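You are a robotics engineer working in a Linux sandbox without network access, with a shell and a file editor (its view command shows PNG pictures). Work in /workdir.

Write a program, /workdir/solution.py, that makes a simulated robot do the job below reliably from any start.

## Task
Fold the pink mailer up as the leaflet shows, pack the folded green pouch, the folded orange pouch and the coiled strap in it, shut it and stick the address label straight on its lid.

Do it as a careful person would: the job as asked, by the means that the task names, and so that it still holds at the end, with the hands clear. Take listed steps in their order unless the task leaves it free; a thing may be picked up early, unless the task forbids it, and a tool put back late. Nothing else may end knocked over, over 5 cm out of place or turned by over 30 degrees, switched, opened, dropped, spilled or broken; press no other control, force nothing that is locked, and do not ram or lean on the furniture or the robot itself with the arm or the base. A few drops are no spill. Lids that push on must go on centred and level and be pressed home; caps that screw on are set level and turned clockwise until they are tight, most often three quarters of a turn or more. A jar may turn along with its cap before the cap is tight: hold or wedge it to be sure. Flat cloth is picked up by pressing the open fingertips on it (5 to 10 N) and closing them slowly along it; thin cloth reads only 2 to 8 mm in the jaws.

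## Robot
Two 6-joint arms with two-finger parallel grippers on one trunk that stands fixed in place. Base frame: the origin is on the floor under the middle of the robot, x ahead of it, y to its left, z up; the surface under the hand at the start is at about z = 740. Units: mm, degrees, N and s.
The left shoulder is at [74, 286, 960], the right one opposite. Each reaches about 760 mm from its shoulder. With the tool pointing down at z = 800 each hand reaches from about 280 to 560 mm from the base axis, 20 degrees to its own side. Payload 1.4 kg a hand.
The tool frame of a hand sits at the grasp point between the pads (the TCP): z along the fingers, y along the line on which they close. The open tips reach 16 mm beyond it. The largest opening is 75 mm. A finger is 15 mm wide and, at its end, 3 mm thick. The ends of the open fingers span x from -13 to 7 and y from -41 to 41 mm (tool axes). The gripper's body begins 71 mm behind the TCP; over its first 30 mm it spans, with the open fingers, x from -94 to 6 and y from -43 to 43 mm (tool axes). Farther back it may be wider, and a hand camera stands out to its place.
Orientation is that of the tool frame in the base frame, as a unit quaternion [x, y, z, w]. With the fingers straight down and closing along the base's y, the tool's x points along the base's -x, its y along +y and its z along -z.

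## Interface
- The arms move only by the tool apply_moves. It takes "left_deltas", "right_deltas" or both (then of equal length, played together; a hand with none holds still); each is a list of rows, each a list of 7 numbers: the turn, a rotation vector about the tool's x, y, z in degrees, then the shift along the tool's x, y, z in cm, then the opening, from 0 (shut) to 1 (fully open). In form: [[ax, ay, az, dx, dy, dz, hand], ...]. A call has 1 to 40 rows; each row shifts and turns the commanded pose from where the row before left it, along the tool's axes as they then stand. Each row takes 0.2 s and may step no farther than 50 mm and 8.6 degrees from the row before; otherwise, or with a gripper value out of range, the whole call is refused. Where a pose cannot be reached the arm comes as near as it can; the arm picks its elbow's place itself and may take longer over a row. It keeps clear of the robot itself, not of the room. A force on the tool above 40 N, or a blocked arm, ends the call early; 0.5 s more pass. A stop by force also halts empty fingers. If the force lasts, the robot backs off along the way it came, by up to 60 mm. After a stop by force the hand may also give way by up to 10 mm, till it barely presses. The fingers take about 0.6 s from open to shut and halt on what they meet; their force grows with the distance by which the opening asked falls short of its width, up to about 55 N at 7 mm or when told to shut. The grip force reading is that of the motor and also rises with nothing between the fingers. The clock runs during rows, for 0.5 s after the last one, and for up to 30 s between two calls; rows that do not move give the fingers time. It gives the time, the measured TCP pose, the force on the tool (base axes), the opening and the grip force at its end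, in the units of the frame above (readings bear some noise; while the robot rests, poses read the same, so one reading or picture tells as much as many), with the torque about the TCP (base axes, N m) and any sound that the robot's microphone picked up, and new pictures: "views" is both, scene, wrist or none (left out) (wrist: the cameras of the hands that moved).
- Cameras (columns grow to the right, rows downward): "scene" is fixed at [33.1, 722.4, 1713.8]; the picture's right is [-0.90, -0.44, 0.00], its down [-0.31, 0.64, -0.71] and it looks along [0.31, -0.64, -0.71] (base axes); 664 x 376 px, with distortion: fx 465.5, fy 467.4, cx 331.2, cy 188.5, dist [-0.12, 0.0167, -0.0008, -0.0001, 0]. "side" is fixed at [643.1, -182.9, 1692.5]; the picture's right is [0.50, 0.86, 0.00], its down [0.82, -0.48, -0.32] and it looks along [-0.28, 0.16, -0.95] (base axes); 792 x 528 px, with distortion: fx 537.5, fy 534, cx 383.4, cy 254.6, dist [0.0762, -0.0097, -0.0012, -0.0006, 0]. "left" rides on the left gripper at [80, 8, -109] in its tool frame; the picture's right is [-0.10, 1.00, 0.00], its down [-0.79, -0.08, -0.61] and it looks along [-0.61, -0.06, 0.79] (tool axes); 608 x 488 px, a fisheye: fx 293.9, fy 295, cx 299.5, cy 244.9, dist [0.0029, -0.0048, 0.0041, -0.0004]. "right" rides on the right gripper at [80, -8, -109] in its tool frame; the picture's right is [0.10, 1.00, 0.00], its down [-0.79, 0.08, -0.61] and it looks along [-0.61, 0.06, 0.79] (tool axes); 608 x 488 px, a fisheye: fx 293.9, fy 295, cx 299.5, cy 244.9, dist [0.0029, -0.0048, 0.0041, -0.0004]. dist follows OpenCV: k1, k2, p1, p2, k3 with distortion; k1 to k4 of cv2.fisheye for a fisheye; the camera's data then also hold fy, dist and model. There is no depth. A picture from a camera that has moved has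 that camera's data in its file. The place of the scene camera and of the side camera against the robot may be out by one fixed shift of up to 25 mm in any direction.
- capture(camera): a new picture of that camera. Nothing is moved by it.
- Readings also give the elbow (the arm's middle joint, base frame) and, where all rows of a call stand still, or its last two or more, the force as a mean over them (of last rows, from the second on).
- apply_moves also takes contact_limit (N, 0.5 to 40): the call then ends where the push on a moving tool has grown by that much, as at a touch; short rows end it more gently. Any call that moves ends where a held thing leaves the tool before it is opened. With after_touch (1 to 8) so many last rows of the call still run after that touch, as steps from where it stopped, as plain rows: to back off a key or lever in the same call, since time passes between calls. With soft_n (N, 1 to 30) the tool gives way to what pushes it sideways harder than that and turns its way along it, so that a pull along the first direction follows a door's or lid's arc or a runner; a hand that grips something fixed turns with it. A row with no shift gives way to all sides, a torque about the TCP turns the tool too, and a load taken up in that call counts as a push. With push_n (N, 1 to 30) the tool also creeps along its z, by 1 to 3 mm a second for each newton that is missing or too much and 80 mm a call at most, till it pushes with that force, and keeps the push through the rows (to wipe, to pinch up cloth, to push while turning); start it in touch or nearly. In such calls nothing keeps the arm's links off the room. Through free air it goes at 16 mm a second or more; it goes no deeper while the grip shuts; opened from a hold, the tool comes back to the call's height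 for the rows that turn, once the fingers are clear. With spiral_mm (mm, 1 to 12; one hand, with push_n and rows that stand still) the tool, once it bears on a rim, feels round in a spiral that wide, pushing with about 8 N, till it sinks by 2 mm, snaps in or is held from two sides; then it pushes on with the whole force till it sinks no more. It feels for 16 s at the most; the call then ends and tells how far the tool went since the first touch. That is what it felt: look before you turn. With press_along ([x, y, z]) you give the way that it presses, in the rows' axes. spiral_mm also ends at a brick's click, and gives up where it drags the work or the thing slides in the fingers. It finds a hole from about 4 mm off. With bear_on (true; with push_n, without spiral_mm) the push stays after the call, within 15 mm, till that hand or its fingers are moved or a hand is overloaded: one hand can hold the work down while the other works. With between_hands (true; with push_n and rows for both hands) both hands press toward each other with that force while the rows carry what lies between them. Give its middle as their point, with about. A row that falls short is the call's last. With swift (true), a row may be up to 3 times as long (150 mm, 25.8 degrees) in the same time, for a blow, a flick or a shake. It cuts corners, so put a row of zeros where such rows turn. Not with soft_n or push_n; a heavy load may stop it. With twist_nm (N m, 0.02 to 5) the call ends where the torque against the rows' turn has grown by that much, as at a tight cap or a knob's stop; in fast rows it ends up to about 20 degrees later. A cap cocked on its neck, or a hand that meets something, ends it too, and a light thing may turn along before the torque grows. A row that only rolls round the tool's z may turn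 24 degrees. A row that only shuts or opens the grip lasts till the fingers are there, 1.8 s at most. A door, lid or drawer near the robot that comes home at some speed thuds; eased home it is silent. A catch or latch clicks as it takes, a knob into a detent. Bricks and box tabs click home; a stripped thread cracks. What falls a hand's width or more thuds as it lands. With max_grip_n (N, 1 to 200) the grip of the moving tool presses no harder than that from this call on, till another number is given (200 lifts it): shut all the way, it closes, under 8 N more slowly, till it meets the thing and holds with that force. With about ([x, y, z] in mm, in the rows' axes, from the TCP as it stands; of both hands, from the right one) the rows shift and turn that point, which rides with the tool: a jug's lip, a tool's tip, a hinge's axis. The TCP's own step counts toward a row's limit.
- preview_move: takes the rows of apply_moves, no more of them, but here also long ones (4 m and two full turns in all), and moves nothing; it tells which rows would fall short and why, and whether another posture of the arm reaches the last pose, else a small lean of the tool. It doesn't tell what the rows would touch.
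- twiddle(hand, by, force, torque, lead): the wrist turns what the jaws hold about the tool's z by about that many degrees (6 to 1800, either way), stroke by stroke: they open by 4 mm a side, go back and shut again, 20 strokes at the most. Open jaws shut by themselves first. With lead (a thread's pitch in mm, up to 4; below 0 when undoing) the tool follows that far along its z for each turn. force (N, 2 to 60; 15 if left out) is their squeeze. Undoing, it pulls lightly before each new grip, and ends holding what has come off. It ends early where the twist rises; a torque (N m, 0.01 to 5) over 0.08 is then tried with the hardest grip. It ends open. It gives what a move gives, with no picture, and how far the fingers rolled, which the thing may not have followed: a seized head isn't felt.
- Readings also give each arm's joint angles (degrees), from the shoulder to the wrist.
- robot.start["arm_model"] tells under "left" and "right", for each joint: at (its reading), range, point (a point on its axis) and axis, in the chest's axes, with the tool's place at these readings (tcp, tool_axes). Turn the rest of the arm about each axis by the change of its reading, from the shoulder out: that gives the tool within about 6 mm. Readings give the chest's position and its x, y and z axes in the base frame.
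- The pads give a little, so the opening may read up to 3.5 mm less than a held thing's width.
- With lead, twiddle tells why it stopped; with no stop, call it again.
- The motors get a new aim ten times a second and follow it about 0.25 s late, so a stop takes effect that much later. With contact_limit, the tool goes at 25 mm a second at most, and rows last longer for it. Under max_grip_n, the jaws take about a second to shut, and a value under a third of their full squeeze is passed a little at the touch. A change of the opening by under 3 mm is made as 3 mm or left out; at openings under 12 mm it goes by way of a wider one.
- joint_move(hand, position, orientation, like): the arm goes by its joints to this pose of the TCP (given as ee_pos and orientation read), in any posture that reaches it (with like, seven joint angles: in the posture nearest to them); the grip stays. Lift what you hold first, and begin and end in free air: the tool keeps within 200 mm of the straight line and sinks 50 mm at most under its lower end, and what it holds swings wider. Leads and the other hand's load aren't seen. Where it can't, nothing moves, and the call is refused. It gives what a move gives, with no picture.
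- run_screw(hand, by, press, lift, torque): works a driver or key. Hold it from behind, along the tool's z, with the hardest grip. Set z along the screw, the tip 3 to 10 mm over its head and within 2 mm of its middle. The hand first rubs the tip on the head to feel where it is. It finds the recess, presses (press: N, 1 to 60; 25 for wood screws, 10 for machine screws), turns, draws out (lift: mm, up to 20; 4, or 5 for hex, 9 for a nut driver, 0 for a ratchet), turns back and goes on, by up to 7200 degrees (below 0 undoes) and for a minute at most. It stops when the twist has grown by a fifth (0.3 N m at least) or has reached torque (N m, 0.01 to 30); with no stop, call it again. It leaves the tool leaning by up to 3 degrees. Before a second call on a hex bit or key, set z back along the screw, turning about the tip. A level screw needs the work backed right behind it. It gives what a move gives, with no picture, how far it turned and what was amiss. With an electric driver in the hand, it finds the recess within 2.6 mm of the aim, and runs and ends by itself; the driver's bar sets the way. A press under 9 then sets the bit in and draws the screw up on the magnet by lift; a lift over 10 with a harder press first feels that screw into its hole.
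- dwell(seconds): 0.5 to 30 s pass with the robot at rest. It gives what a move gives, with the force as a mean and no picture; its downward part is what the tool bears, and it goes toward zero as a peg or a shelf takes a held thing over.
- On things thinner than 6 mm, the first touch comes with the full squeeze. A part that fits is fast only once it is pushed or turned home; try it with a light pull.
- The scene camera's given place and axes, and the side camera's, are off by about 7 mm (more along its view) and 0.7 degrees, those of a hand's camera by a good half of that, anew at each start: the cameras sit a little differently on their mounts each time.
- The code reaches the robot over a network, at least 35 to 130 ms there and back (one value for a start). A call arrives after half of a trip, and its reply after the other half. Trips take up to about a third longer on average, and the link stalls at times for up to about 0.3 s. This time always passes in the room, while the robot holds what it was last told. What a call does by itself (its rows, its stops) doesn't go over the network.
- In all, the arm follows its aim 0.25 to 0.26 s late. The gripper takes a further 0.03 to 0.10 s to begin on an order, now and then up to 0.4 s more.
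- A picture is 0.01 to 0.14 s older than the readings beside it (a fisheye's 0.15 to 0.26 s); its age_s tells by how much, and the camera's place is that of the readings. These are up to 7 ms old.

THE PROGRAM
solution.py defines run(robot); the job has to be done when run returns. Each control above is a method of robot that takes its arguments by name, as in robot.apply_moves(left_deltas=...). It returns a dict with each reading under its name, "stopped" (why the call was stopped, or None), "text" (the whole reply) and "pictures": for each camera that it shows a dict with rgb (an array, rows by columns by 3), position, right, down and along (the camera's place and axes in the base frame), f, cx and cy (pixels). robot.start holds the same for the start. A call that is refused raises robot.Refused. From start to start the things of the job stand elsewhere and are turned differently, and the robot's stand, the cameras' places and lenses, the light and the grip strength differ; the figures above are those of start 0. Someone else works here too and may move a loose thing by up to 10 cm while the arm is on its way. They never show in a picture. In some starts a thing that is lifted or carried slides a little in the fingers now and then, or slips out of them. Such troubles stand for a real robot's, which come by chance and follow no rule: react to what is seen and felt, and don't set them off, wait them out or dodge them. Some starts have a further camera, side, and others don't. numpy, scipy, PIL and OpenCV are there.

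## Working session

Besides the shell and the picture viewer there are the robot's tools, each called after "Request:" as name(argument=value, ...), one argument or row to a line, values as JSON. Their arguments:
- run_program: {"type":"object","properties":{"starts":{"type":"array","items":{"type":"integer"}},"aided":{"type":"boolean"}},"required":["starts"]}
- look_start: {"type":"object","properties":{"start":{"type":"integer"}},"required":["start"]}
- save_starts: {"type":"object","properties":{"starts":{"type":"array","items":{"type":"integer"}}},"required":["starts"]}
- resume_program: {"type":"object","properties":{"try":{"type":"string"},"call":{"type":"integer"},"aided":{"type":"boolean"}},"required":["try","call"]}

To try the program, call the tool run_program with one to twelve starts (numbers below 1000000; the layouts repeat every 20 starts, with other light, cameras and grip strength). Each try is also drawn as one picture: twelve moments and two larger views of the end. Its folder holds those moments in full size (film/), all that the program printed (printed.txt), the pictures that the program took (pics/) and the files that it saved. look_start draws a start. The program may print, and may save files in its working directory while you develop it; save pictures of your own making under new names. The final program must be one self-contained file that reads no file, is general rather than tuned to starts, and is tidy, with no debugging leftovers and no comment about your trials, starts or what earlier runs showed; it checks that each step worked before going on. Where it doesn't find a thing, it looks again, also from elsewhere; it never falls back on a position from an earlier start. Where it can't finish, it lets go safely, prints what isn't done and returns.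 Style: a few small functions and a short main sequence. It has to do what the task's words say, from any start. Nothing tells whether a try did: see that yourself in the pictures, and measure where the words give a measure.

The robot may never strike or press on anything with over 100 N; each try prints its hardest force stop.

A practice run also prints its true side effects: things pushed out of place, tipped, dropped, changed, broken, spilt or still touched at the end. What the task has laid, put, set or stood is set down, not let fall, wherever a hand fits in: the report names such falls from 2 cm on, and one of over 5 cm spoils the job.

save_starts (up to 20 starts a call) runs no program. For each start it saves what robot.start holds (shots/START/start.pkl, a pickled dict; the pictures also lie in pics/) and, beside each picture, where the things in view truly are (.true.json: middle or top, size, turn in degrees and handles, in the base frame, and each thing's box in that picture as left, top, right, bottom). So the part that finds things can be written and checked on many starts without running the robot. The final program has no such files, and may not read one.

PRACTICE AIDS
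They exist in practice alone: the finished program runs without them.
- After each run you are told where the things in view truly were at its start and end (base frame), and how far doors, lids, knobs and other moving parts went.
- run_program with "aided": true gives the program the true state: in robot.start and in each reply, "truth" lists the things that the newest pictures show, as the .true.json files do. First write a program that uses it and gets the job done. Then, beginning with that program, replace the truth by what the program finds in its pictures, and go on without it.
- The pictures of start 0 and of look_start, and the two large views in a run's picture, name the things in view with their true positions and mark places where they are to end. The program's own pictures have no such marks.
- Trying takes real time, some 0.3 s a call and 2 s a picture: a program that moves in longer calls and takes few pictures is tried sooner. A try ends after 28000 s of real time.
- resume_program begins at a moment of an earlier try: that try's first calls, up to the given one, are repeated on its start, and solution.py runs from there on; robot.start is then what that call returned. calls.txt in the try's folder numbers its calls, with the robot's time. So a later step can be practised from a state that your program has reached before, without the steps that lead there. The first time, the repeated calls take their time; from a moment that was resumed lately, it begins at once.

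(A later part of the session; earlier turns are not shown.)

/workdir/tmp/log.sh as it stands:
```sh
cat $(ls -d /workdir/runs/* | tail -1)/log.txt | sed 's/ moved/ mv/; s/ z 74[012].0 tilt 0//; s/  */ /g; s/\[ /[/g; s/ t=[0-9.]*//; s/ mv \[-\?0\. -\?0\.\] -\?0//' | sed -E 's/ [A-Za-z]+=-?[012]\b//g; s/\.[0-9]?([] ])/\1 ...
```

```bash
cd /workdir; cat dev/lib.py dev/exp.py dev/box.py; cat dev/cal.py dev/flat.py
```

```text
import numpy as np, cv2, pickle, os
from scipy.spatial.transform import Rotation as Rot
np.set_printoptions(precision=1, suppress=True, linewidth=200)
HANDS = ('left', 'right')
def unit(v):
    v = np.asarray(v, float); return v/np.linalg.norm(v)
def rot(axis, deg):
    x, y, z = unit(axis); a = np.radians(deg)
    K = np.array([[0,-z,y],[z,0,-x],[-y,x,0]])
    return np.eye(3)+np.sin(a)*K+(1-np.cos(a))*K@K
def pose(R=None, p=(0,0,0)):
    T = np.eye(4); T[:3,3] = p
    if R is not None: T[:3,:3] = R
    return T
def inv(T): return pose(T[:3,:3].T, -T[:3,:3].T@T[:3,3])
def tf(T, P): return np.asarray(P, float)@T[:3,:3].T+T[:3,3]
def turn_about(point, axis, deg):
    R = rot(axis, deg); return pose(R, np.asarray(point)-R@point)
def rotvec(R): return np.degrees(Rot.from_matrix(R).as_rotvec())
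def expm(x): return pose(Rot.from_rotvec(np.radians(x[3:6])).as_matrix(), x[:3])
def blend(A, B, s):
    return pose(A[:3,:3]@Rot.from_rotvec(np.radians(rotvec(A[:3,:3].T@B[:3,:3]))*s).as_matrix(), A[:3,3]*(1-s)+B[:3,3]*s)
DOWN = np.diag([-1.,1,-1])
X, Y, Z = np.eye(3)
J = [0,1,3,4,5,6]
class Arm:
    def __init__(self, start, hand):
        m = start['arm_model'][hand]
        C = pose(np.array(start['chest axes']).T, start['chest position'])
        self.at = np.array(m['at'])[J]; self.range = np.array(m['range'])[J]
        self.point = tf(C, np.array(m['point'])[J]); self.axis = np.array([unit(C[:3,:3]@m['axis'][j]) for j in J])
        self.tool = read_pose(start, hand); self.base = np.eye(4)
    def fk(self, q, jac=False):
        T = self.base; P=[]; A=[]
        for p, a, d in zip(self.point, self.axis, np.asarray(q)-self.at):
            P.append(tf(T,p)); A.append(T[:3,:3]@a)
            T = T@turn_about(p, a, d)
        T = T@self.tool
        if not jac: return T
        P=np.array(P);A=np.array(A)
        return T, np.vstack([np.cross(A, T[:3,3]-P).T*np.pi/180, A.T]), P, A
    def ik(self, T, q=None):
        if q is None:
            d = T[:3,3]-120*T[:3,2]-self.point[0]
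            q = np.array([np.degrees(np.arctan2(d[1],d[0]))*self.axis[0][2], 30, 90, 50, 90, 0.])
        q = np.array(q, float); W = np.array([1,1,1,3,3,3.])
        for _ in range(60):
            F, Jm, _, _ = self.fk(q, True)
            e = np.r_[T[:3,3]-F[:3,3], rotvec(T[:3,:3]@F[:3,:3].T)]*W
            if np.abs(e).max() < 0.05: break
            A = Jm*W[:,None]
            dq = np.linalg.solve(A.T@A+0.05*np.eye(6), A.T@e)
            q = q+dq*min(1, 20/np.abs(dq).max())
        margin = np.minimum(q-self.range[:,0], self.range[:,1]-q).min()
        return q, (margin if np.abs(e).max() < 1 else -99)
def read_pose(r, h): return pose(Rot.from_quat(r[h+'_orientation']).as_matrix(), r[h+'_ee_pos'])
def cam_pose(c):
    R = np.array([c['right'], c['down'], c['along']], float).T
    u,_,v = np.linalg.svd(R)
    return pose(u@v, c['position'])
def project(c, P):
    """camera-frame points -> pixels"""
    x, y, z = np.moveaxis(np.asarray(P, float), -1, 0); k = c['dist']
    if c.get('model') == 'fisheye':
        r = np.hypot(x,y)+1e-9; t = np.arctan2(r,z); t2=t*t
        s = t*(1+t2*(k[0]+t2*(k[1]+t2*(k[2]+t2*k[3]))))/r
        u, v = x*s, y*s
    else:
        a, b = x/z, y/z; r2 = np.minimum(a*a+b*b, 2)
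        s = 1+r2*(k[0]+r2*(k[1]+r2*k[4]))
        u = a*s+2*k[2]*a*b+k[3]*(r2+2*a*a); v = b*s+k[2]*(r2+2*b*b)+2*k[3]*a*b
    return np.stack([c['f']*u+c['cx'], c['fy']*v+c['cy']], -1)
def rays(c, px):
    K = np.array([[c['f'],0,c['cx']],[0,c['fy'],c['cy']],[0,0,1.]]); px=np.asarray(px,float); sh=px.shape[:-1]; px=px.reshape(-1,2)
    if c.get('model') == 'fisheye':
        m = (px-[c['cx'],c['cy']])/[c['f'],c['fy']]; s = np.linalg.norm(m,axis=1)+1e-9; t=s.copy(); k=c['dist']
        for _ in range(6):
            t2=t*t; t = s/(1+t2*(k[0]+t2*(k[1]+t2*(k[2]+t2*k[3]))))
        d = np.c_[m/s[:,None]*np.sin(t)[:,None], np.cos(t)]
    else:
        d = np.c_[cv2.undistortPoints(px[:,None], K, np.array(c['dist'],float))[:,0], np.ones(len(px))]
        d /= np.linalg.norm(d,axis=1)[:,None]
    return d.reshape(*sh,3)
class Bot:
    def __init__(self, robot):
        self.robot = robot; self.last = robot.start; self.log=[]
        s0 = robot.start if 'arm_model' in robot.start else pickle.load(open('/workdir/shots/0/start.pkl','rb'))
        self.arm = {h: Arm(s0, h) for h in HANDS}
        self.cmd = {h: read_pose(robot.start, h) for h in HANDS}
        self.grip = {h: min(1,robot.start[h+'_finger_gap']/75) for h in HANDS}
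        self.n=0
    def q(self, h): return np.array(self.last[h+'_joint angles'])[J]
    def at(self, h): return read_pose(self.last, h)
    def rows(self, paths, grips=None, step=25, turn=7, **kw):
        """paths: {hand: [T...]} of equal length"""
        n = max(len(p) for p in paths.values()); seq = {h: [] for h in paths}; prev = {h: self.cmd[h] for h in paths}
        for i in range(n):
            nxt = {h: p[min(i,len(p)-1)] for h,p in paths.items()}
            m = int(max(1, *[np.ceil(max(np.linalg.norm(nxt[h][:3,3]-prev[h][:3,3])/step, np.linalg.norm(rotvec(prev[h][:3,:3].T@nxt[h][:3,:3]))/turn)-1e-6) for h in paths]))
            for h in paths: seq[h] += [blend(prev[h], nxt[h], (k+1)/m) for k in range(m)]
            prev = nxt
        for h,g in (grips or {}).items(): self.grip[h] = g
        N = len(next(iter(seq.values())))
        for i in range(0, N, 40):
            args = {}
            for h in seq:
                out = []
                for T in seq[h][i:i+40]:
                    D = inv(self.cmd[h])@T; self.cmd[h] = T
                    out.append([float(x) for x in (*rotvec(D[:3,:3]), *(D[:3,3]/10), self.grip[h])])
                args[h+'_deltas'] = out
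            r = self.last = self.robot.apply_moves(**args, **kw); self.n+=1
            short = 'out of reach' in r['text']
            extra = [l for l in r['text'].split('\n') if not l.startswith(('time_s','left_','right_','chest','left joints allow','right joints allow'))]
            if extra: print('  ..', extra)
            if r['stopped'] or short:
                print('  !!', r['stopped'])
                for h in seq: self.cmd[h] = self.at(h)
                break
        return r
    def go(self, h, T, grip=None, **kw):
        return self.rows({h: T if isinstance(T, list) else [T]}, None if grip is None else {h: grip}, **kw)
    def say(self, h, tag=''):
        A=self.at(h); C=self.cmd[h]
        print(f"[{self.n}] {tag} {h} at {A[:3,3]} err {A[:3,3]-C[:3,3]} {rotvec(A[:3,:3]@C[:3,:3].T)} F {np.array(self.last[h+'_ft_force'])} gap {self.last[h+'_finger_gap']} t {self.last['time_s']}")
    def snap(self, cam, tag=''):
        r = self.robot.capture(camera=cam); self.n+=1
        rec = dict(r['pictures'][cam]); rec.update(cam=cam, tag=tag, n=self.n, read={k:v for k,v in self.last.items() if k not in ('pictures','text','truth','arm_model')}, truth=r.get('truth'))
        pickle.dump(rec, open(f'snap_{self.n:04d}_{cam}.pkl','wb'))
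        return rec
def truth(r): return {t['name'].replace('pink mailer ',''): t for t in r['truth']}
def mailer_frame(r):
    m = truth(r)['pink mailer']; return pose(rot(Z, m['yaw']), [*m['centre'][:2], 740])
from cal import *
import sys, glob, re
TIP=np.array([0.,0,16])
def aim(zdir,xhint):
    z=unit(zdir); x=unit(np.asarray(xhint,float)-z*np.dot(xhint,z)); return np.c_[x,np.cross(z,x),z]
def lean(toward,deg):
    return unit(toward)*np.sin(np.radians(deg))-Z*np.cos(np.radians(deg))
SHORT={'left ':'L','right ':'R','front ':'f','back ':'b','outer wall':'out','inner wall':'inn','wall top':'top','lid wing':'wing','tuck flap':'tuck'}
class Halt(Exception): pass
class Dev(Bot):
    def __init__(self,robot,resume=None):
        self.sn=int(re.search(r'start(\d+)',os.getcwd()).group(1)); sys.stdout=open('log.txt','w',buffering=1)
        super().__init__(robot)
        s0=pickle.load(open(f'/workdir/shots/{self.sn}/start.pkl','rb')); self.arm={h:Arm(s0,h) for h in HANDS}
        self.states={}; self.load={h:np.zeros(6) for h in HANDS}
        if resume:
            self.states={k:v for k,v in pickle.load(open(f'/workdir/runs/{resume[0]}/states.pkl','rb')).items() if k<=resume[1]}
            self.cmd,self.grip,self.goal,self.M,self.last=copy.deepcopy(self.states[resume[1]]); self.n=resume[1]; self.load=self.last.get('load',self.load)
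        else: self.M=mailer_frame(robot.start)
        f=f'/workdir/dev/cal_{self.sn}.pkl'
        if not os.path.exists(f): pickle.dump(self.calib(),open(f,'wb'))
        self.tr=pickle.load(open(f,'rb'))
        if not resume: self.goal={h:self.real(h) for h in HANDS}
    def calib(self):
        rng=np.random.default_rng(1); out={}
        park={'left':pose(DOWN,[300,380,960]),'right':pose(DOWN,[300,-380,960])}; self.rows({h:[park[h]] for h in HANDS})
        for h,sg in (('left',-1),('right',1)):
            cs=[]
            while len(cs)<10:
                p=tf(self.M,[sg*rng.uniform(-30,120),rng.uniform(-30,130),rng.uniform(60,160)]); az=np.degrees(np.arctan2(p[1]+sg*300,p[0]-60))
                T=pose(rot(Z,az)@rot(Y,rng.uniform(-40,8))@rot(X,rng.uniform(-30,30))@rot(Z,rng.uniform(-80,80))@DOWN,p)
                if p[0]<290 or min(self.arm[h].ik(blend(self.cmd[h],T,s))[1] for s in (.25,.5,.75,1))<6: continue
                self.go(h,T); self.go(h,T); cs.append(self.snap(h))
            self.go(h,park[h]); out[h]=calibrate(self.arm[h],cs,self.M); print(out[h].info)
        return out
    def save(self):
        if hasattr(self,'goal'):
            self.states[self.n]=copy.deepcopy((self.cmd,self.grip,self.goal,self.M,{**{k:v for k,v in self.last.items() if k not in('pictures','text')},'load':self.load})); pickle.dump(self.states,open('states.pkl','wb'))
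    def real(self,h): return self.tr[h].true(self.arm[h].ik(self.at(h),self.q(h))[0])
    def tool(self,R,p,tip=TIP): return self.M@pose(R,np.asarray(p,float)-R@np.asarray(tip,float))
    def move(self,paths,grips=None,step=25,turn=7,**kw):
        paths={h:(p if isinstance(p,list) else [p]) for h,p in paths.items()}; n=max(len(p) for p in paths.values())
        out={h:[] for h in paths}; q={h:self.q(h) for h in paths}; worst={h:99 for h in paths}
        for i in range(n):
            nxt={h:p[min(i,len(p)-1)] for h,p in paths.items()}
            m=int(max(1,*[np.ceil(max(np.linalg.norm(nxt[h][:3,3]-self.goal[h][:3,3])/step,np.linalg.norm(rotvec(self.goal[h][:3,:3].T@nxt[h][:3,:3]))/turn)-1e-6) for h in paths]))
            for h in paths:
                for k in range(m):
                    C,q[h],mg=self.tr[h].command(blend(self.goal[h],nxt[h],(k+1)/m),q[h]); out[h].append(C)
                    if mg<worst[h]: worst[h]=mg; wq=q[h]
                self.goal[h]=nxt[h]
        for h in paths:
            if worst[h]<2: print('  ?? margin',h,worst[h],wq)
            if worst[h]<-5: raise SystemExit
        r=self.rows(out,grips,step=48,turn=8.4,**kw)
        if r['stopped'] or 'out of reach' in r['text']:
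            for h in paths: self.goal[h]=self.real(h)
        self.save(); return r
    def tell(self,h,tag='',tip=TIP):
        A=inv(self.M)@self.real(h); G=inv(self.M)@self.goal[h]
        print(f"[{self.n}] {tag} {h[0]} tip {tf(A,tip)} err {tf(A,tip)-tf(G,tip)} {rotvec(A[:3,:3]@G[:3,:3].T)} F {self.M[:3,:3].T@self.last[h+'_ft_force']} gap {self.last[h+'_finger_gap']}")
    def look(self,tag='',cams=('side',),follow=False,only=None):
        T={}
        for c in cams: rec=self.snap(c,tag); T.update(truth(rec))
        m=T.get('pink mailer')
        def nm(k):
            for a,b_ in SHORT.items(): k=k.replace(a,b_)
            return k
        Mn=mailer_frame(rec) if m else self.M; D=inv(self.M)@Mn
        print(f"[{self.n}] {tag} t={self.last['time_s']} moved {D[:2,3]} {rotvec(D[:3,:3])[2]:.0f} z {m and m['centre'][2]} tilt {m and m['tilt']} |",' '.join(f"{nm(k)}={t['now']:.0f}" for k,t in sorted(T.items()) if 'now' in t and (abs(t['now'])>.5 if only is None else nm(k) in only)))
        if follow: self.M=Mn
        self.now={nm(k).replace('wall',''):t['now'] for k,t in T.items() if 'now' in t}
        self.save(); return T
    def wait(self,s): self.last=self.robot.apply_moves(right_deltas=[[0]*6+[self.grip['right']]]*int(s*5)); self.n+=1; self.save()
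    def need(self,k,lo,hi=999):
        if not lo<=self.now.get(k,lo)<=hi: print('  !! need',k,self.now[k]); raise Halt

    def path(self,paths,speed=120,spin=35,**kw):
        """paths: {hand: [(T,gap)...]} ; gap in mm or None"""
        paths={h:(p if isinstance(p,list) else [p]) for h,p in paths.items()}; n=max(map(len,paths.values()))
        goals={h:[] for h in paths}; seq={h:[] for h in paths}; gap={h:self.grip[h]*75 for h in paths}; q={h:self.q(h) for h in paths}; worst={h:(99,0) for h in paths}
        for i in range(n):
            nxt={h:p[min(i,len(p)-1)] for h,p in paths.items()}
            m=int(max(1,*[np.ceil(max(np.linalg.norm(nxt[h][0][:3,3]-self.goal[h][:3,3])*5/speed,np.linalg.norm(rotvec(self.goal[h][:3,:3].T@nxt[h][0][:3,:3]))*5/spin,np.linalg.norm((nxt[h][2][:3] if len(nxt[h])>2 else 0)-self.load[h][:3])/3)-1e-6) for h in paths]))
            for h,(T,g,*w) in nxt.items():
                g=gap[h] if g is None else g; w=w[0] if w else np.zeros(6)
                for k in range(1,m+1):
                    C,q[h],mg=self.tr[h].command(blend(self.goal[h],T,k/m),q[h],self.load[h]+(w-self.load[h])*k/m); seq[h].append((C,gap[h]+(g-gap[h])*k/m)); goals[h].append(blend(self.goal[h],T,k/m))
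                    if mg<worst[h][0]: worst[h]=(mg,q[h],i)
                self.goal[h]=T; gap[h]=g; self.load[h]=w
        for h in paths:
            if worst[h][0]<7: print('  ?? margin',self.n,h,*worst[h])
            if worst[h][0]<-5 and getattr(self,"strict",True): raise SystemExit
        self.check(goals,seq); i=0; N=len(seq[h])
        while i<N:
            args={}
            for h in seq:
                rows=args[h+'_deltas']=[]
                for C,g in seq[h][i:i+40]:
                    D=inv(self.cmd[h])@C; self.cmd[h]=C; self.grip[h]=float(np.clip(g/75,0,1))
                    rows.append([float(x) for x in (*rotvec(D[:3,:3]),*(D[:3,3]/10),self.grip[h])])
            r=self.last=self.robot.apply_moves(**args,**kw); self.n+=1
            extra=[l[:200] for l in r['text'].split('\n') if l and not l.startswith(('time_s','left_','right_','chest','left joints allow','right joints allow','stops so far'))]
            if extra: print('  ..',self.n,extra)
            if r['stopped'] and 'left the tool' in r['stopped']:
                i+=int(re.search(r'row (\d+)',r['stopped']).group(1))-1
                was=dict(self.cmd); self.cmd={h:self.at(h) for h in HANDS}; self.rows({h:[seq[h][max(i-1,0)][0] if h in seq else was[h]] for h in HANDS},{h:seq[h][i][1]/75 for h in seq},step=40)
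                continue
            if r['stopped'] or 'out of reach' in r['text']:
                print('  !!',r['stopped']); self.snap('scene'); raise Halt
            i+=40
        self.save(); return r
    def W(self,s,p,z,x=(0,-1,0),gap=0,pad=None,M=None,depth=0,force=(0,0,0),at=None):
        """way point: fingertip at p in the mailer frame, mirrored for s=-1"""
        m=np.array([s,1,1.]); R=aim(m*z,m*x); tip=np.array([0,0,16.-depth])
        if pad is not None: tip[1]=gap/2*np.sign(R[:,1]@(m*pad))
        M=self.M if M is None else M; T=M@pose(R,m*p-R@tip); F=M[:3,:3]@(m*force)
        return T,gap,np.r_[F,np.cross(T[:3,:3]@(tip*[1,1 if at is None else at,1])/1000,F)]
    ang={}
    def check(self,*a): pass
    def back(self,h,d,gap=None): return self.goal[h]@pose(None,[0,0,-d]),gap
    def up(self,h,d,gap=None): return pose(None,[0,0,d])@self.goal[h],gap
HAND={1:'right',-1:'left'}
def L(u,v=0): return unit([np.tan(np.radians(u)),np.tan(np.radians(v)),-1])
def polar(a): return np.array([np.cos(np.radians(a)),np.sin(np.radians(a))])
from lib import *
from scipy.spatial import ConvexHull
MID=1.35
def rect(u0,u1,v0,v1): return [(u0,v0),(u1,v0),(u1,v1),(u0,v1)]
def sym(h): return h+[(-u,v) for u,v in h[::-1]]
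PAN={'base':(None,None,None,rect(-95.7,95.7,-56.6,56.6)),
 'front':('base',(0,-56.6),-X,sym([(0,-106.5),(7,-109.5),(10,-116.6),(93.5,-116.6),(93.5,-56.6)])),
 'back':('base',(0,56.6),X,rect(-93.5,93.5,56.6,117.3)),
 'lid':('back',(0,117.3),X,rect(-85,85,117.3,227.1)),
 'tuck':('lid',(0,227.1),X,sym([(80,227.1),(80,260),(78,269),(74,275.5),(68,279.5),(60,281)]))}
for s,n in((1,'R'),(-1,'L')):
    m=lambda P,k=1:[(s*u,k*v) for u,v in P]
    ear=[(92.4,59.5),(140,59.5),(144,63.5),(144,99.5),(120,113),(92.4,115)]
    PAN.update({n+'out':('base',(s*95.7,0),-s*Y,m(rect(95.7,156.8,-57.6,57.6))),n+'top':(n+'out',(s*156.8,0),-s*Y,m(rect(156.8,163.6,-53,53))),
      n+'inn':(n+'top',(s*163.6,0),-s*Y,m([(163.6,-53),(222,-50.3),(222,50.3),(163.6,53)])),
      n+'fear':('front',(s*92.4,0),-s*Y,m(ear,-1)),n+'bear':('back',(s*92.4,0),-s*Y,m(ear)),
      n+'wing':('lid',(s*85,0),-s*Y,m([(85,121),(97.5,123.5),(109,131),(120,142.5),(135.7,165),(135.7,202),(85,220)]))})
def frames(a):
    F={}
    for n,(p,o,ax,_) in PAN.items(): F[n]=np.eye(4) if p is None else F[p]@turn_about([*o,MID],ax,a.get(n,0))
    return F
def grid(poly,step=2.5):
    P=np.array(poly,float); out=[]
    for a,b in zip(P,np.roll(P,-1,0)): out+=list(np.linspace(a,b,int(np.linalg.norm(b-a)/step)+2))
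    lo,hi=P.min(0),P.max(0)
    out+=[(u,v) for u in np.arange(lo[0],hi[0],step) for v in np.arange(lo[1],hi[1],step) if cv2.pointPolygonTest(P.astype(np.float32),(u,v),False)>0]
    return np.c_[out,np.full(len(out),MID)]
GRID={n:grid(p[3]) for n,p in PAN.items()}
def cyl(a,b,r,n=10):
    a,b=np.array(a,float),np.array(b,float); d=unit(b-a); e=unit(np.cross(d,[.3,.5,.8])); f=np.cross(d,e)
    return [p+r*(np.cos(t)*e+np.sin(t)*f) for p in(a,b) for t in np.arange(n)*2*np.pi/n]
def boxp(x,y,z): return [(a,b,c) for a in x for b in y for c in z]
def hand_parts(gap):
    g=gap/2; H={}
    for s in(1,-1):
        H[f'tip{s:+d}']=boxp((-6,7),(s*g,s*(g+2.8)),(16,))+boxp((-33,7),(s*g,s*(g+7)),(-9,))
        H[f'fin{s:+d}']=boxp((-33,7),(s*g,s*(g+7)),(-9,))+boxp((-94,7),(s*g,s*(g+27)),(-50,-62))
    H['body']=boxp((-94,7),(-48,48),(-65,-101)); H['neck']=cyl((-44,0,-100),(-44,0,-166),32)
    H['cam']=boxp((62,105),(-25,25),(-100,-135)); H['stalk']=boxp((0,70),(-15,15),(-112,-130))
    return {k:np.array(v,float) for k,v in H.items()}
def arm_parts(arm,q,T,gap):
    H={k:tf(T,v) for k,v in hand_parts(gap).items()}
    F,_,P,A=arm.fk(q,True); E=T@inv(F); P=tf(E,P); A=A@E[:3,:3].T; o=tf(T,[-44,0,-166])
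    H['wrist']=np.array(cyl(o-40*A[4],o+75*A[4],30)); H['fore']=np.array(cyl(P[3],P[2],36))
    return H
def gaps(H,a,skip=()):
    """H: hulls in the mailer frame -> {(part,panel):clearance}"""
    F=frames(a); out={}
    for k,V in H.items():
        eq=ConvexHull(V).equations; out[k,'table']=V[:,2].min(); lo,hi=V.min(0)-15,V.max(0)+15
        for n,G in GRID.items():
            if n in skip: continue
            P=tf(F[n],G); P=P[((P>lo)&(P<hi)).all(1)]
            if len(P): out[k,n]=(P@eq[:,:3].T+eq[:,3]).max(1).min()-MID
    return out
def draw(Hs,a,views=((0,0),(90,0),(0,90)),W=420,R=210,ctr=(30,20,80)):
    F=frames(a); ims=[]
    for az,el in views:
        im=np.full((W,W,3),255,np.uint8); V=rot(X,-(90-el))@rot(Z,-az)
        px=lambda P:(((np.asarray(P)-ctr)@V.T)[:,:2]*[1,-1]*W/2/R*16+W*8).astype(np.int32)
        for H,col in zip(Hs,((170,170,170),(230,190,140))):
            for k,P in H.items(): cv2.polylines(im,[cv2.convexHull(px(P))],True,(0,0,0) if k[:3] in('tip','fin') else col,1,cv2.LINE_AA,4)
        for n,p in PAN.items(): cv2.polylines(im,[px(tf(F[n],np.c_[p[3],np.full(len(p[3]),MID)]))],True,(180,0,220),1,cv2.LINE_AA,4)
        ims.append(im)
    return np.hstack(ims)
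def hull_gap(A,B):
    """lower bound of the distance between two convex point sets (Gilbert)"""
    D=(A[:,None]-B[None]).reshape(-1,3); x=D[np.argmin((D**2).sum(1))]; best=-99
    for _ in range(40):
        n=np.linalg.norm(x)
        if n<.05: break
        d=D@x/n; s=D[d.argmin()]; best=max(best,d.min())
        if n-best<.5: break
        e=s-x; x=x+e*np.clip(-x@e/(e@e),0,1)
    return max(best,-1)
def arms_gap(A,B,lim=20):
    best=(99,'')
    for k1,V1 in A.items():
        for k2,V2 in B.items():
            if (V1.min(0)-V2.max(0)).max()<lim and (V2.min(0)-V1.max(0)).max()<lim: best=min(best,(round(hull_gap(V1,V2)),k1+'|'+k2))
    return best
from flat import *
import copy
from scipy.optimize import least_squares
def edge_fit(c, img, C, P, T, radii, free=6, floor=0.05):
    """P points, T tangents (bright side on the left in the picture is decided by sign), C camera pose"""
def finger_edges(gap=75):
    E=[]
    for s in (-1,1):
        g=gap/2
        for a,b,inside in (((7,g+2.8,15),(7,g+6.6,-7),(7,g,0)),((7,g+.6,16),(7,g+2.2,16),(7,g+1,0)),((6,g,16),(-5,g,16),(7,g+3,0))):
            for t in np.linspace(0,1,8): E.append([np.array(a)*(1-t)+np.array(b)*t,np.subtract(b,a),inside]); E[-1]=np.array(E[-1])*[1,s,1]
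    return np.array(E)
def find_fingers(cs):
    """camera pose in the true tool frame"""
    c=cs[0]; h=c['cam']
    K=np.mean([inv(read_pose(k['read'],h))@cam_pose(k) for k in cs],0); K=pose(Rot.from_matrix(K[:3,:3]).as_matrix(),K[:3,3])
    m=np.mean([magenta(k['rgb'])[0] for k in cs],0); E=finger_edges()
    def geom(d):
        Ki=inv(pose(None,d)@K); px=project(c,tf(Ki,E[:,0])); t=project(c,tf(Ki,E[:,0]+.01*E[:,1]))-px
        n=np.c_[t[:,1],-t[:,0]]; n/=np.linalg.norm(n,axis=1)[:,None]
        n*=-np.sign(((project(c,tf(Ki,E[:,2]))-px)*n).sum(1))[:,None]
        return px,n
    def score(d,w):
        px,n=geom(d); v=grab(m,np.stack([px+w*n,px-w*n],1)); return np.mean(v[:,0]-v[:,1])
    g=np.arange(-12,12.1,2); best=max(([x,y,z] for x in g for y in g for z in g[::2]),key=lambda d:score(np.array(d),1.5))
    d=np.array(best,float)
    for _ in range(6):
        px,n=geom(d); pl=grab(m,px[:,None]+np.arange(-2.5,2.51,.5)[None,:,None]*n[:,None])
        lo=pl[:,:2].mean(1);hi=pl[:,-2:].mean(1); r=-(np.clip((pl-lo[:,None])/(hi-lo+1e-6)[:,None],0,1).sum(1)-5.5)*.5
        Jm=np.stack([((geom(d+e*.01)[0]-px)*n).sum(1)/.01 for e in np.eye(3)],1)
        d=d+np.linalg.lstsq(Jm,r,rcond=None)[0]
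    return K,d,np.std(r)
def hand_mask(c,K,gap=75):
    im=np.zeros(c['rgb'].shape[:2],np.uint8); g=gap/2
    hulls=[[(x,s*y,z) for x,y,z in ((7,g,16),(7,g+3,16),(-7,g,16),(7,g+7,-9),(7,g+28,-50),(7,g+28,-75),(-94,g,-50),(-94,g+28,-50),(7,g,-75),(-94,g,-75))] for s in(-1,1)]
    hulls.append([(x,y,z) for x in(7,-94) for y in(-50,50) for z in(-62,-140)])
    for H in hulls:
        H=np.array(H,float); pts=(H[:,None,None]+np.linspace(0,1,5)[:,None]*(H[None,:,None]-H[:,None,None])).reshape(-1,3)
        cv2.fillConvexPoly(im,cv2.convexHull(project(c,tf(inv(K),pts)).astype(np.int32)),1)
    y,x=np.indices(im.shape); im[np.hypot(x-c['cx'],y-c['cy'])>315]=1
    return cv2.dilate(im,np.ones((9,9)))
def grav(arm,q):
    T,Jm,P,A=arm.fk(q,True)
    coms=np.array([(P[1]+P[2])/2,(P[2]+P[3])/2,(P[3]+P[4])/2,P[5],tf(T,[-40,0,-100])]); m=np.array([1.3,1.0,.4,.35,.7])
    return np.array([0]+[A[j]@np.cross(((coms[j-1:]-P[j])*m[j-1:,None]).sum(0)/1000,[0,0,-9.81]) for j in range(1,6)])
SIG=np.array([2]*6+[3]*3+[.5]*3+[3]*3+[1]*3+[.1,.1,.5,.5,.5]); MEAN=np.r_[np.zeros(18),.05,0,.6,.5,0]
SOFT=57.3/np.array([72,72,68,10.3,10.5,10])
class Truer:
    def __init__(self,arm): self.arm=arm; self.x=MEAN.copy(); self.K=None; self.views=[]
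    def parts(self,x): return pose(None,[350,0,740])@expm(x[12:18])@pose(None,[-350,0,-740]), expm(x[6:12])
    def true(self,q,x=None,g=None):
        x=self.x if x is None else x; g=grav(self.arm,q) if g is None else g; B,E=self.parts(x)
        return B@self.arm.fk(q+x[:6]+np.r_[0,x[18:]]*g)@E
    def command(self,T,q=None,load=None):
        B,E=self.parts(self.x); qt,m=self.arm.ik(inv(B)@T@inv(E),q)
        q=qt-self.x[:6]-np.r_[0,self.x[18:]]*grav(self.arm,qt-self.x[:6])
        if load is not None and np.any(load):
            _,_,P,A=self.arm.fk(qt,True); d=SOFT*np.array([a@(np.cross((T[:3,3]-p)/1000,load[:3])+load[3:]) for p,a in zip(P,A)]); q=q+d/max(1,np.abs(d).max()/13.5,np.linalg.norm(d@A)/27)
        m=min(np.minimum(q-self.arm.range[:,0],self.arm.range[:,1]-q).min(),99 if m>-99 else m)
        return self.arm.fk(q),q,m
    def solve(self):
        G=[grav(self.arm,q) for q,T in self.views]
        def err(x):
            return np.array([np.r_[E[:3,3],rotvec(E[:3,:3])] for E in (inv(T)@self.true(q,x,g) for (q,T),g in zip(self.views,G))])
        self.x=least_squares(lambda x:np.r_[(err(x)/[1,1,1,.25,.25,.25]).ravel(),(x-MEAN)/SIG],self.x,max_nfev=6).x
        return err(self.x)
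BL=model(half)
def calibrate(arm,cs,M):
    t=Truer(arm); K,d,s=find_fingers(cs); t.K=pose(None,d)@K; mask=hand_mask(cs[0],t.K)
    for c in cs:
        h=c['cam']; T0=read_pose(c['read'],h); q=arm.ik(T0,np.array(c['read'][h+'_joint angles'])[J])[0]
        C,i=fit(c,inv(M)@cam_pose(c),*BL,mask=mask)
        if (i['ok']&(np.abs(i['r'])<1.5)).sum()>80: t.views.append((q,M@C@inv(t.K)))
    e=t.solve(); t.info=f'fingers {d} {s:.2f} views {len(t.views)} rms {np.sqrt((e**2).mean(0))} x {t.x}'
    return t
from lib import *
from scipy import ndimage
TH=2.7
half=[(0,-106.5),(7,-109.5),(10,-116.6),(93.5,-116.6),(93.5,-115),(120,-113),(144,-99.5),(144,-63.5),(140,-59.5),(96,-59.5),(96,-57.6),(156.3,-57.6),(156.3,-53),(222,-50.3),(222,50.3),(156.3,53),(156.3,57.6),(96,57.6),(96,59.5),(140,59.5),(144,63.5),(144,99.5),(120,113),(93.5,115),(93.5,117.3),(85,117.3),(85,121),(97.5,123.5),(109,131),(120,142.5),(135.7,165),(135.7,202),(85,220),(85,226.7),(80,226.7),(80,260),(78,269),(74,275.5),(68,279.5),(60,281),(0,281)]
def sample(poly,step=5):
    poly=np.array(poly,float); P=[];N=[]
    for a,b in zip(poly,np.roll(poly,-1,0)):
        L=np.linalg.norm(b-a)
        if L<4: continue
        n=max(1,int(L/step))
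        for s in (np.arange(n)+.5)/n: P.append(a+(b-a)*s); N.append([(b-a)[1]/L,-(b-a)[0]/L])
    return np.array(P),np.array(N)
def model(half):
    out=half+[(-u,v) for u,v in half[::-1]]
    P,N=sample(out)
    keep=~((np.abs(np.abs(P[:,1])-59)<2)&(np.abs(P[:,0])<144))&~((np.abs(P[:,1]-118)<5)&(np.abs(P[:,0])<100))
    P,N=P[keep],N[keep]
    return np.c_[P,np.full(len(P),TH)],np.c_[N,np.zeros(len(N))]
def magenta(rgb):
    f=cv2.GaussianBlur(rgb.astype(np.float32),(0,0),0.8)
    return (f[...,0]+f[...,2]-2*f[...,1]), f.sum(2)/3
def grab(img,px): return cv2.remap(img,px[...,0].astype(np.float32),px[...,1].astype(np.float32),cv2.INTER_LINEAR,borderValue=np.nan if img.ndim==2 else 0)
def fit(c,C,P,N,radii=(36,28,20,14,8,5,4,4),mask=None):
    """C: camera pose in the mailer frame"""
    m,I=magenta(c['rgb']); q=np.clip(m/(I+15),0.03,0.25)
    for rad in radii:
        Pc=tf(inv(C),P); px=project(c,Pc); t=project(c,tf(inv(C),P+np.cross(Z,N)*.5))-px
        n=np.c_[t[:,1],-t[:,0]]; n/=np.linalg.norm(n,axis=1)[:,None]
        n*=np.sign(((project(c,tf(inv(C),P+N*.5))-px)*n).sum(1))[:,None]
        s=np.arange(-rad-3,rad+3.01,.5); pts=px[:,None]+s[None,:,None]*n[:,None]
        prof=grab(q,pts); g=prof[:,:-6]-prof[:,6:]; g=ndimage.gaussian_filter1d(np.nan_to_num(g),1,axis=1); ss=s[3:-3]
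        k=np.argmax(g*(1-.5*(ss/(rad+2))**2),1); st=g[np.arange(len(k)),k]
        d=ss[k]
        # subpixel: half level of the linear magenta
        pl=grab(m,px[:,None]+(d[:,None]+np.arange(-3,3.01,.5))[...,None]*n[:,None])
        hi=pl[:,:2].mean(1);lo=pl[:,-2:].mean(1)
        d=d+(np.clip((pl-lo[:,None])/(hi-lo+1e-6)[:,None],0,1).sum(1)-6.5)*.5
        o=px+(d+4)[:,None]*n
        col=grab(c['rgb'].astype(np.float32),o[:,None])[:,0]
        ok=(st>0.09)&np.isfinite(d)&(Pc[:,2]>0)
        if mask is not None: ok&=grab(mask.astype(np.float32),(px+np.nan_to_num(d)[:,None]*n)[:,None])[:,0]<.01
        d=np.nan_to_num(d)
        Jm=np.stack([((project(c,tf(inv(C@expm(e*.01)),P))-px)*n).sum(1)/.01 for e in np.eye(6)],1)
        x=np.zeros(6)
        for _ in range(8):
            r=d-Jm@x; w=ok/(1+(r/(max(rad/6,.6)))**2)**2
            H=(Jm*w[:,None]).T@Jm+np.diag([.01]*3+[.1]*3)
            x=np.linalg.solve(H,(Jm*w[:,None]).T@d)
        C=C@expm(x)
    scale=((project(c,tf(inv(C),P+N*.5))-project(c,tf(inv(C),P)))*n).sum(1)*2
    return C,dict(r=r,ok=ok,w=w,H=H,px=px,scale=scale)
```

```bash
cd /workdir; cat dev/dry.py dev/plan.py; cat tmp/lg.sh tmp/show.py; sed -n 1,60p dev/steps.py; cat runs/065_start1/log.txt | tail -30
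```

```text
# offline IK/clearance check of solution.py: python dev/dry.py [start]
import sys,os; sys.path.insert(0,'/workdir/dev'); sys.path.insert(0,'/workdir')
from exp import *
import exp
from scipy.spatial import cKDTree
def body(arm,q,gap):
    """spheres (x,y,z,r) of hand and forearm"""
    T,_,P,A=arm.fk(q,True); g=gap/2; S=[]
    for s in(-1,1):
        S+=[(0,s*(g+2),12,5),(-10,s*(g+4),-8,12),(-20,s*(g+9),-30,18),(-55,s*(g+12),-45,18),(-10,s*(g+12),-50,18)]
        S+=[(x,s*25,-75,22) for x in(-12,-44,-76)]
    S+=[(-44,0,-110,32),(-44,0,-140,32),(0,0,-125,10),(30,0,-120,10),(60,0,-118,10),(85,0,-115,20)]
    S=np.array(S,float); S[:,:3]=tf(T,S[:,:3]); o=tf(T,[-44,0,-166])
    R=[(*(o+d*A[4]),32) for d in(-40,0,45)]+[(*(P[3]+(P[2]-P[3])*t),36) for t in np.linspace(0,1,7)]
    return np.vstack([S,R])
class Fake:
    class Refused(Exception): pass
    def __init__(s,start): s.start=start; s.b=None
    def reply(s):
        r=dict(s.b.last); r.update(text='',stopped=None)
        for h in HANDS:
            C=s.b.cmd[h]; q=s.b.arm[h].ik(C,s.b.q(h))[0] if h not in s.q else s.q[h]
            r[h+'_ee_pos']=C[:3,3]; r[h+'_orientation']=Rot.from_matrix(C[:3,:3]).as_quat(); r[h+'_joint angles']=np.insert(q,2,0); r[h+'_finger_gap']=s.b.grip[h]*75+4
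        return r
    def apply_moves(s,**k):
        b=s.b; rows={h:k.get(h+'_deltas') for h in HANDS}; T={h:b.cmd[h] for h in HANDS}; seq={h:[] for h in HANDS}
        n=max(len(r) for r in rows.values() if r)
        for h in HANDS:
            for r in (rows[h] or [[0]*6+[b.grip[h]]]*n)[::-1]:
                seq[h].insert(0,(T[h],r[6]*75)); T[h]=T[h]@inv(pose(Rot.from_rotvec(np.radians(r[:3])).as_matrix(),np.array(r[3:6])*10))
        s.q={h:b.q(h) for h in HANDS}; worst={}
        for i in range(n):
            B={}
            for h in HANDS:
                s.q[h],m=b.arm[h].ik(seq[h][i][0],s.q[h]); B[h]=body(b.arm[h],s.q[h],seq[h][i][1]); S=B[h]
                d=np.hypot(np.maximum(S[:,0]-110,0),np.maximum(np.abs(S[:,2]-890)-30,0))-S[:,3]
                for key,v in((h+' ik',m),(h+' bar',d.min()),(h+' table',(S[10:,2]-S[10:,3]).min()-740+12 if 0 else 99)): worst[key]=min(worst.get(key,(999,0)),(round(v),i))
            a,c=B.values(); d=(np.linalg.norm(a[:,None,:3]-c[None,:,:3],axis=2)-a[:,None,3]-c[None,:,3]).min(); worst['arms']=min(worst.get('arms',(999,0)),(round(d),i))
        bad={k:v for k,v in worst.items() if v[0]<(5 if 'ik' in k else 25)}
        if bad: print('   DRY',b.n+1,'rows',n,bad,file=sys.stderr)
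        return s.reply()
    def preview_move(s,**k): return {'text':''}
    def dwell(s,seconds): return s.reply()
sn=int(sys.argv[1]) if len(sys.argv)>1 else 1
os.makedirs(f'/workdir/tmp/dry_start{sn}',exist_ok=True); os.chdir(f'/workdir/tmp/dry_start{sn}')
st=pickle.load(open(f'/workdir/shots/{sn}/start.pkl','rb'))
import json
if 'truth' not in st:
    d=json.load(open(sorted(glob.glob(f'/workdir/shots/{sn}/pics/*side.true.json'))[0])); st['truth']=d if isinstance(d,list) else d.get('things',d)
f=Fake(st); f.q={}
init=Dev.__init__
def __init__(self,robot,resume=None):
    init(self,robot,resume); sys.stdout=sys.__stdout__; f.b=self
Dev.__init__=__init__; Dev.tell=lambda *a,**k:None; Dev.save=lambda s:None; Dev.strict=False
def look(self,tag='',cams=('side',),*a,**k): self.n+=len(cams); self.now={}; return truth(st)
Dev.look=look
from box import *
from plan import apart
def check(b,goals,seq):
    N=len(next(iter(goals.values()))); best={}
    for i in sorted({*range(1,N,3),N-1}):
        Hs={}
        for h in HANDS:
            T,g=(goals[h][i],seq[h][i][1]) if h in goals else (b.goal[h],b.grip[h]*75)
            Hs[h]={n:tf(inv(b.M),V) for n,V in arm_parts(b.arm[h],b.arm[h].ik(T,b.q(h))[0],T,g).items()}
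            if h in goals:
                for (p,n),v in gaps({k:V for k,V in Hs[h].items() if k[:3]!='tip'},b.ang).items():
                    if v<(1 if p[:3]=='fin' else 10): best[h[0]+':'+n]=min(best.get(h[0]+':'+n,(99,)),(round(v),p,i))
        v,k=arms_gap(Hs['left'],Hs['right'])
        if v<14: best['ARMS']=min(best.get('ARMS',(99,)),(v,k,i))
    if best: print('   HIT',b.n+1,'rows',N,' '.join(f'{k}/{p}{v:+d}@{i}' for k,(v,p,i) in best.items()),file=sys.stderr)
Dev.check=check
import solution; solution.run(f); print('dry done',f.b.n)
# offline pose design: from plan import *
from exp import *
from box import *
class Off:
    W=Dev.W
    def __init__(s,x=400,y=0,yaw=-90):
        s.M=pose(rot(Z,yaw),[x,y,740]); s0=pickle.load(open('/workdir/shots/1/start.pkl','rb')); s.arm={h:Arm(s0,h) for h in HANDS}
    def parts(s,h,w):
        q,m=s.arm[h].ik(w[0]); return arm_parts(s.arm[h],q,w[0],w[1]),q,m
    def check(s,h,w,a,tag='',lim=8,other=None,ignore=()):
        H,q,m=s.parts(h,w); xs=min(V[:,0].min() for k,V in H.items() if k!='fore'); H={k:tf(inv(s.M),V) for k,V in H.items()}
        g={k:v for k,v in gaps(H,a).items() if v<lim and k[1] not in ignore}; best={}
        for (p,n),v in g.items(): best[n]=min(best.get(n,(99,'')),(v,p))
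        o=''
        if other is not None:
            O={k:tf(inv(s.M),V) for k,V in s.parts('left' if h=='right' else 'right',other)[0].items()}; o=' arms %.0f %s %s'%apart(H,O)
        print(tag,f'ik {m:.0f} x {xs:.0f}',' '.join(f'{n}:{p}{v:+.0f}' for n,(v,p) in best.items())+o); return H
def dense(V): return (V[:,None,None]+np.linspace(0,.5,4)[:,None]*(V[None,:,None]-V[:,None,None])).reshape(-1,3)
def apart(A,B):
    from scipy.spatial import cKDTree
    best=(999,'','')
    for k,V in A.items():
        eq=ConvexHull(V).equations; t=cKDTree(dense(V))
        for n,U in B.items():
            P=dense(U); d=(P@eq[:,:3].T+eq[:,3]).max(1).min()
            if d>0: d=(d+t.query(P)[0].min())/2
            best=min(best,(d,k,n))
    return best
sh /workdir/tmp/log.sh $1 | sed -E 's/ [LR](bear|fear|inn|out|top)=(8[89]|9[01])//g; s/ [fb]wall=(8[89]|9[01])//g'
import sys,glob,pickle; sys.path.insert(0,'/workdir/dev'); sys.path.insert(0,'/workdir/tmp')
from lib import *
from mont import mont
# show.py run cam [numbers|a-b] -> tmp/o.png ; fixed cameras are cropped round the mailer
run=sorted(glob.glob('/workdir/runs/*'+sys.argv[1]+'*'))[-1] if sys.argv[1]!='last' else sorted(glob.glob('/workdir/runs/*'))[-1]
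cams=sys.argv[2].split(','); sel=sys.argv[3] if len(sys.argv)>3 else '0-9999'; cols=int(sys.argv[4]) if len(sys.argv)>4 else 4; W=int(sys.argv[5]) if len(sys.argv)>5 else 400
R=float(sys.argv[6]) if len(sys.argv)>6 else 240
want=set()
for p in sel.split(','):
    a=p.split('-'); want|=set(range(int(a[0]),int(a[-1])+1))
ims=[]
for f in sorted(glob.glob(run+'/snap_*.pkl')):
    c=pickle.load(open(f,'rb'))
    if c['n'] not in want or (c['cam'] not in cams and cams!=['all']): continue
    im=c['rgb'][...,::-1].copy()
    if c['cam'] in('side','scene'):
        ctr=np.array(c['centre'] if 'centre' in c else truth(c)['pink mailer']['centre'])+[20,0,30]; Pc=tf(inv(cam_pose(c)),ctr); p=project(c,Pc); r=R*c['f']/Pc[2]
        A=np.float32([[W/2/r,0,W/2-p[0]*W/2/r],[0,W/2/r,W*.4-p[1]*W/2/r]]); im=cv2.warpAffine(im,A,(W,int(W*.8)),flags=cv2.INTER_CUBIC)
    else: im=cv2.resize(im,(W,int(W*.8)),interpolation=cv2.INTER_AREA if W<600 else cv2.INTER_CUBIC)
    cv2.putText(im,f"{c['n']} {c['tag']}",(4,16),0,.5,(0,255,255),1,cv2.LINE_AA); ims.append(im)
cv2.imwrite('/workdir/tmp/o.png',mont(ims,min(cols,len(ims)))); print(run,len(ims))
from exp import *
def inner(b,s,a,gap,r=38,v=0,M=None):
    u,z=np.array([156.8,1.4])+6.8*polar(a/2)+r*polar(a); c,n=polar(a)
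    return b.W(s,[u,v,z],[-c,0,-n],gap=gap,M=M)
def press(b,h,H,depth=-16):
    b.path({h:[H(90),H(25)]}); b.path({h:[H(depth)]},40); b.tell(h,'press')
def curl(b,s,v=0):
    h=HAND[s]; O=lambda u,z,ln=15: b.W(s,[u,v,z],L(-ln),gap=36,pad=X)
    b.path({h:[O(240,90),O(238,12)]}); b.path({h:[O(235,-2),O(197,-2)]},20); b.path({h:[O(195,20),O(188,46),O(175,46,35)]},12); b.wait(2); b.look('curl')
    b.path({h:[O(190,46,35),O(235,30,35)]},60)
def handle(b,s,v=0):
    h=HAND[s]; O=lambda u,z,ln=45,gap=30: b.W(s,[u,v,z],L(-ln),gap=gap,pad=X)
    b.path({h:[O(240,30),O(235,5)]}); b.path({h:[O(200,5),O(192,18),inner(b,s,40,12,v=v)]},40)
    b.path({h:[inner(b,s,40,0,v=v)]*2}); b.tell(h,'pinch')
def wing(b,a,u=112,r=122,hinge=56.6,ln=55):
    v,z=np.array([hinge,1.4])+r*polar(a); return b.W(1,[u,v,z],L(-ln))
def frame(x,y,yaw): return pose(rot(Z,yaw),[x,y,740])
def cage(b,G):
    C=lambda s,u,v,z,M: b.W(s,[u,v,z],L(-10,5),M=M)
    both=lambda *w:{HAND[s]:[C(s,*x) for x in w] for s in(1,-1)}
    M=b.M
    b.path(both((155,73,80,M),(155,73,15,M)))
    D=[blend(M,G,t) for t in np.linspace(0,1,6)]
    b.path(both((155,73,-4,M),(141,62,-4,M),*[(141,60,-4,m) for m in D],(141,54,-4,G)),50)
    b.path(both((152,70,-2,G),(155,73,60,G)),80); b.M=G; b.look('moved',follow=True)
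def D(ln,az): return np.array([-np.sin(np.radians(ln))*np.cos(np.radians(az)),np.sin(np.radians(ln))*np.sin(np.radians(az)),-np.cos(np.radians(ln))])
def plate(b,a,u,r,ln=60,az=15,off=0,s=1):
    v,z=np.array([56.6,1.4])+r*polar(a)+off*polar(a-90); return b.W(s,[u,v,z],D(ln,az))
def tuck(b,a,gap,u=55,r=197,beta=20,M=None,dz=0):
    rad=np.r_[0,polar(a)]; c,s=polar(beta)
    return b.W(1,np.array([u,56.6,1.4+dz])+r*rad,-X*c-rad*s,x=-rad,gap=gap,M=M)
def front(b,a,u,r,ln,az,off=0,s=-1):
    v,z=np.array([56.6,1.4])+r*polar(a)+off*polar(a-90); return b.W(s,[u,-v,z],D(ln,az))
# ---- v4 primitives
def hold(b,s,u=170,v=0,F=20,ln=20,fw=0,x=(0,-1,0),z=2.7):
    h=HAND[s]; H=lambda dz,f=0:b.W(s,[u,v,z+dz],L(-ln,fw),x=x,force=(0,0,-f))
    b.path({h:[H(70),H(12)]}); b.path({h:[H(0),H(0,F)]},30); b.tell(h,'hold')
def unhold(b,s,d=70):
    h=HAND[s]; b.path({h:[(b.goal[h],None),b.up(h,d)]})
def curl(b,s,p,d,x,tilt,span,F=23,side=0):
    h=HAND[s]; d=np.array(d,float)
    def C(z,t,g,f=0): return b.W(s,[*p,z],rot(d,side)@(-Z*polar(t)[0]+d*polar(t)[1]),x=x,gap=g,pad=-d,force=(0,0,-f),at=np.interp(t,(-3,3),(.35,1)))
    b.path({h:[C(70,-3,75),C(12,-3,75)]}); b.path({h:[C(2.7,-3,75),C(2.7,-3,75,F)]},30)
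    T,g,w=C(2.7,-3,67,F); b.path({h:[(T,span,w)]*6},max_grip_n=8); b.tell(h,'shut')
    g=b.last[h+'_finger_gap']
    b.path({h:[(T,span,w) for T,_,w in (C(2.7,t,g,F) for t in np.linspace(-3,tilt,6))]},spin=10); b.tell(h,'tilt')
def uncurl(b,s):
    h=HAND[s]; b.path({h:[(b.goal[h],75,b.load[h])]*3+[(b.goal[h],75),b.up(h,50)]},max_grip_n=200)
def margin(b,h,T): return b.tr[h].command(T)[2] if True else 0
def carry(b,name,to,yaw):
    t=b.look('item',('side',))[name]; c=np.array(t['centre']); h='right'
    for ln in range(0,46,5):
        az=np.degrees(np.arctan2(c[1]+300,c[0]-60)); R=rot(Z,az)@aim(lean(X,ln),-X); T=pose(R,[c[0],c[1],745+ln/8]-R@[0,0,14])
        if min(margin(b,h,T),margin(b,h,pose(None,[0,0,60])@T))>6: break
    G=pose(rot(Z,yaw-az),[*to,0])@pose(None,[-c[0],-c[1],0])@T; U=lambda T,z:pose(None,[0,0,z])@T
    b.path({h:[(U(T,70),75)]}); b.path({h:[(T,75)]},60); b.path({h:[(T,0)]*6},max_grip_n=20); b.tell(h,'grasp')
    b.path({h:[(U(T,30),0),(U(G,30),0),(G,0)]}); b.path({h:[(G,75)]*3+[(U(G,100),75)]},max_grip_n=200)
def back_wall(b):
    def P(a,u,r,ln,az,f=0,off=0):
        v,z=np.array([56.6,1.4])+r*polar(a)+off*polar(a-90); return b.W(1,[u,v,z],D(ln,az),force=np.r_[0,f*polar(a+90)])
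[250] moved t=479.2 moved [1. 4.] 0 z 742.0 tilt 0 | bwall=89 fwall=90 Linn=91 Lwing=94 Lout=90 Ltop=88 lid=-4 Rinn=89 Rwing=93 tuck=58
[252]  r tip [ 37.2  59.8 148.8] err [2.2 5.9 9. ] [ 1.4  0.3 -1. ] F [ 1.  -3.   2.7] gap 0.0
[254] peak t=487.9 moved [ 0. -2.] 0 z 742.0 tilt 0 | fwall=89 Lbear=90 Lfear=90 Linn=91 Lout=90 Ltop=88 lid=-12 Rwing=93 Rtop=90 tuck=143
[256] rest t=490.3 moved [ 0. -1.] -1 z 742.0 tilt 0 | bwall=89 fwall=89 Linn=91 Lwing=94 Lout=90 Ltop=88 lid=-1 Rwing=93 Rtop=90 tuck=82
[260]  r tip [ 12.   18.6 157.8] err [ 2.  -3.  -8.5] [-0.6 -1.   0.4] F [-0.1 -0.5  1.8] gap 30.0
[261] 20 t=499.4 moved [ 0. -2.] 0 z 741.0 tilt 0 | bwall=91 Lfear=90 Lwing=94 Lout=90 Ltop=88 lid=11 Rinn=89 Rwing=93 Rtop=90 tuck=110
[262]  r tip [  8.9 -26.  121.6] err [-1.1  1.   0.6] [-0.1  0.1  0.3] F [-2.7  2.4  2.3] gap 32.9
[263] 50 t=502.4 moved [-0.9 -4. ] 0 z 741.0 tilt 0 | bwall=91 fwall=89 Lwing=94 lid=45 Rfear=90 Rinn=89 Rwing=93 Rout=90 Rtop=90 tuck=101
[264]  r tip [ 10.6 -22.8 116. ] err [0.6 4.3 5.2] [0.9 0.3 0.2] F [ 3.2 -2.8  2.9] gap 56.2
[265] deep t=503.8 moved [ 0. -1.] 0 z 741.0 tilt 0 | bwall=91 fwall=89 Lwing=94 lid=41 Rfear=90 Rinn=89 Rwing=93 Rout=90 Rtop=90 tuck=93
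[266]  r tip [ 11.9 -24.2  95.3] err [ 1.9 -3.5 -4.2] [-1.4 -0.5  0. ] F [-2.7  2.2  2.6] gap 39.6
[267] 118 t=505.3 moved [ 0. -2.] 0 z 741.0 tilt 0 | bwall=91 fwall=89 Lwing=94 lid=56 Rfear=90 Rinn=89 Rwing=93 Rout=90 Rtop=90 tuck=118
[268]  r tip [ 10.2 -28.3  84.1] err [0.2 1.3 2.3] [-0.2 -0.1  0.3] F [ 0.5 -0.1  2.4] gap 39.6
[269] in t=507.0 moved [-0.  1.] 0 z 741.0 tilt 0 | bwall=91 fwall=89 Lwing=94 lid=64 Rfear=90 Rinn=89 Rwing=93 Rout=90 Rtop=90 tuck=117
[270]  r tip [ 12.5 -33.7  68.5] err [  2.5 -13.5   3.9] [-3.1 -0.1  0.3] F [-1.5  0.2 10.6] gap 25.9
[271] 4N t=510.5 moved [-0.1  8. ] 0 z 741.0 tilt 0 | bwall=91 fwall=91 Lwing=94 lid=86 Rbear=90 Rinn=89 Rwing=93 Rout=90 Rtop=90 tuck=58
[272]  r tip [ 13.3 -37.4  65. ] err [  3.3 -17.2   0.4] [-3.6 -0.6  0.2] F [-0.8 -2.9 17.2] gap 14.1
[274] 14N t=515.6 moved [-0.2 10. ] 0 z 741.0 tilt 0 | bwall=91 fwall=91 Lwing=94 lid=86 Rbear=90 Rinn=89 Rwing=93 Rout=90 Rtop=90 tuck=47
[276] rest t=517.9 moved [-1.4 22. ] 1 z 741.0 tilt 0 | bwall=91 fwall=91 Lwing=94 Ltop=88 lid=57 Rinn=89 Rwing=93 Rout=90 Rtop=90 tuck=66
[278] later t=524.6 moved [0. 0.] 0 z 741.0 tilt 0 | bwall=91 fwall=91 Lwing=94 Ltop=88 lid=57 Rinn=89 Rwing=93 Rout=90 Rtop=90 tuck=66
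```

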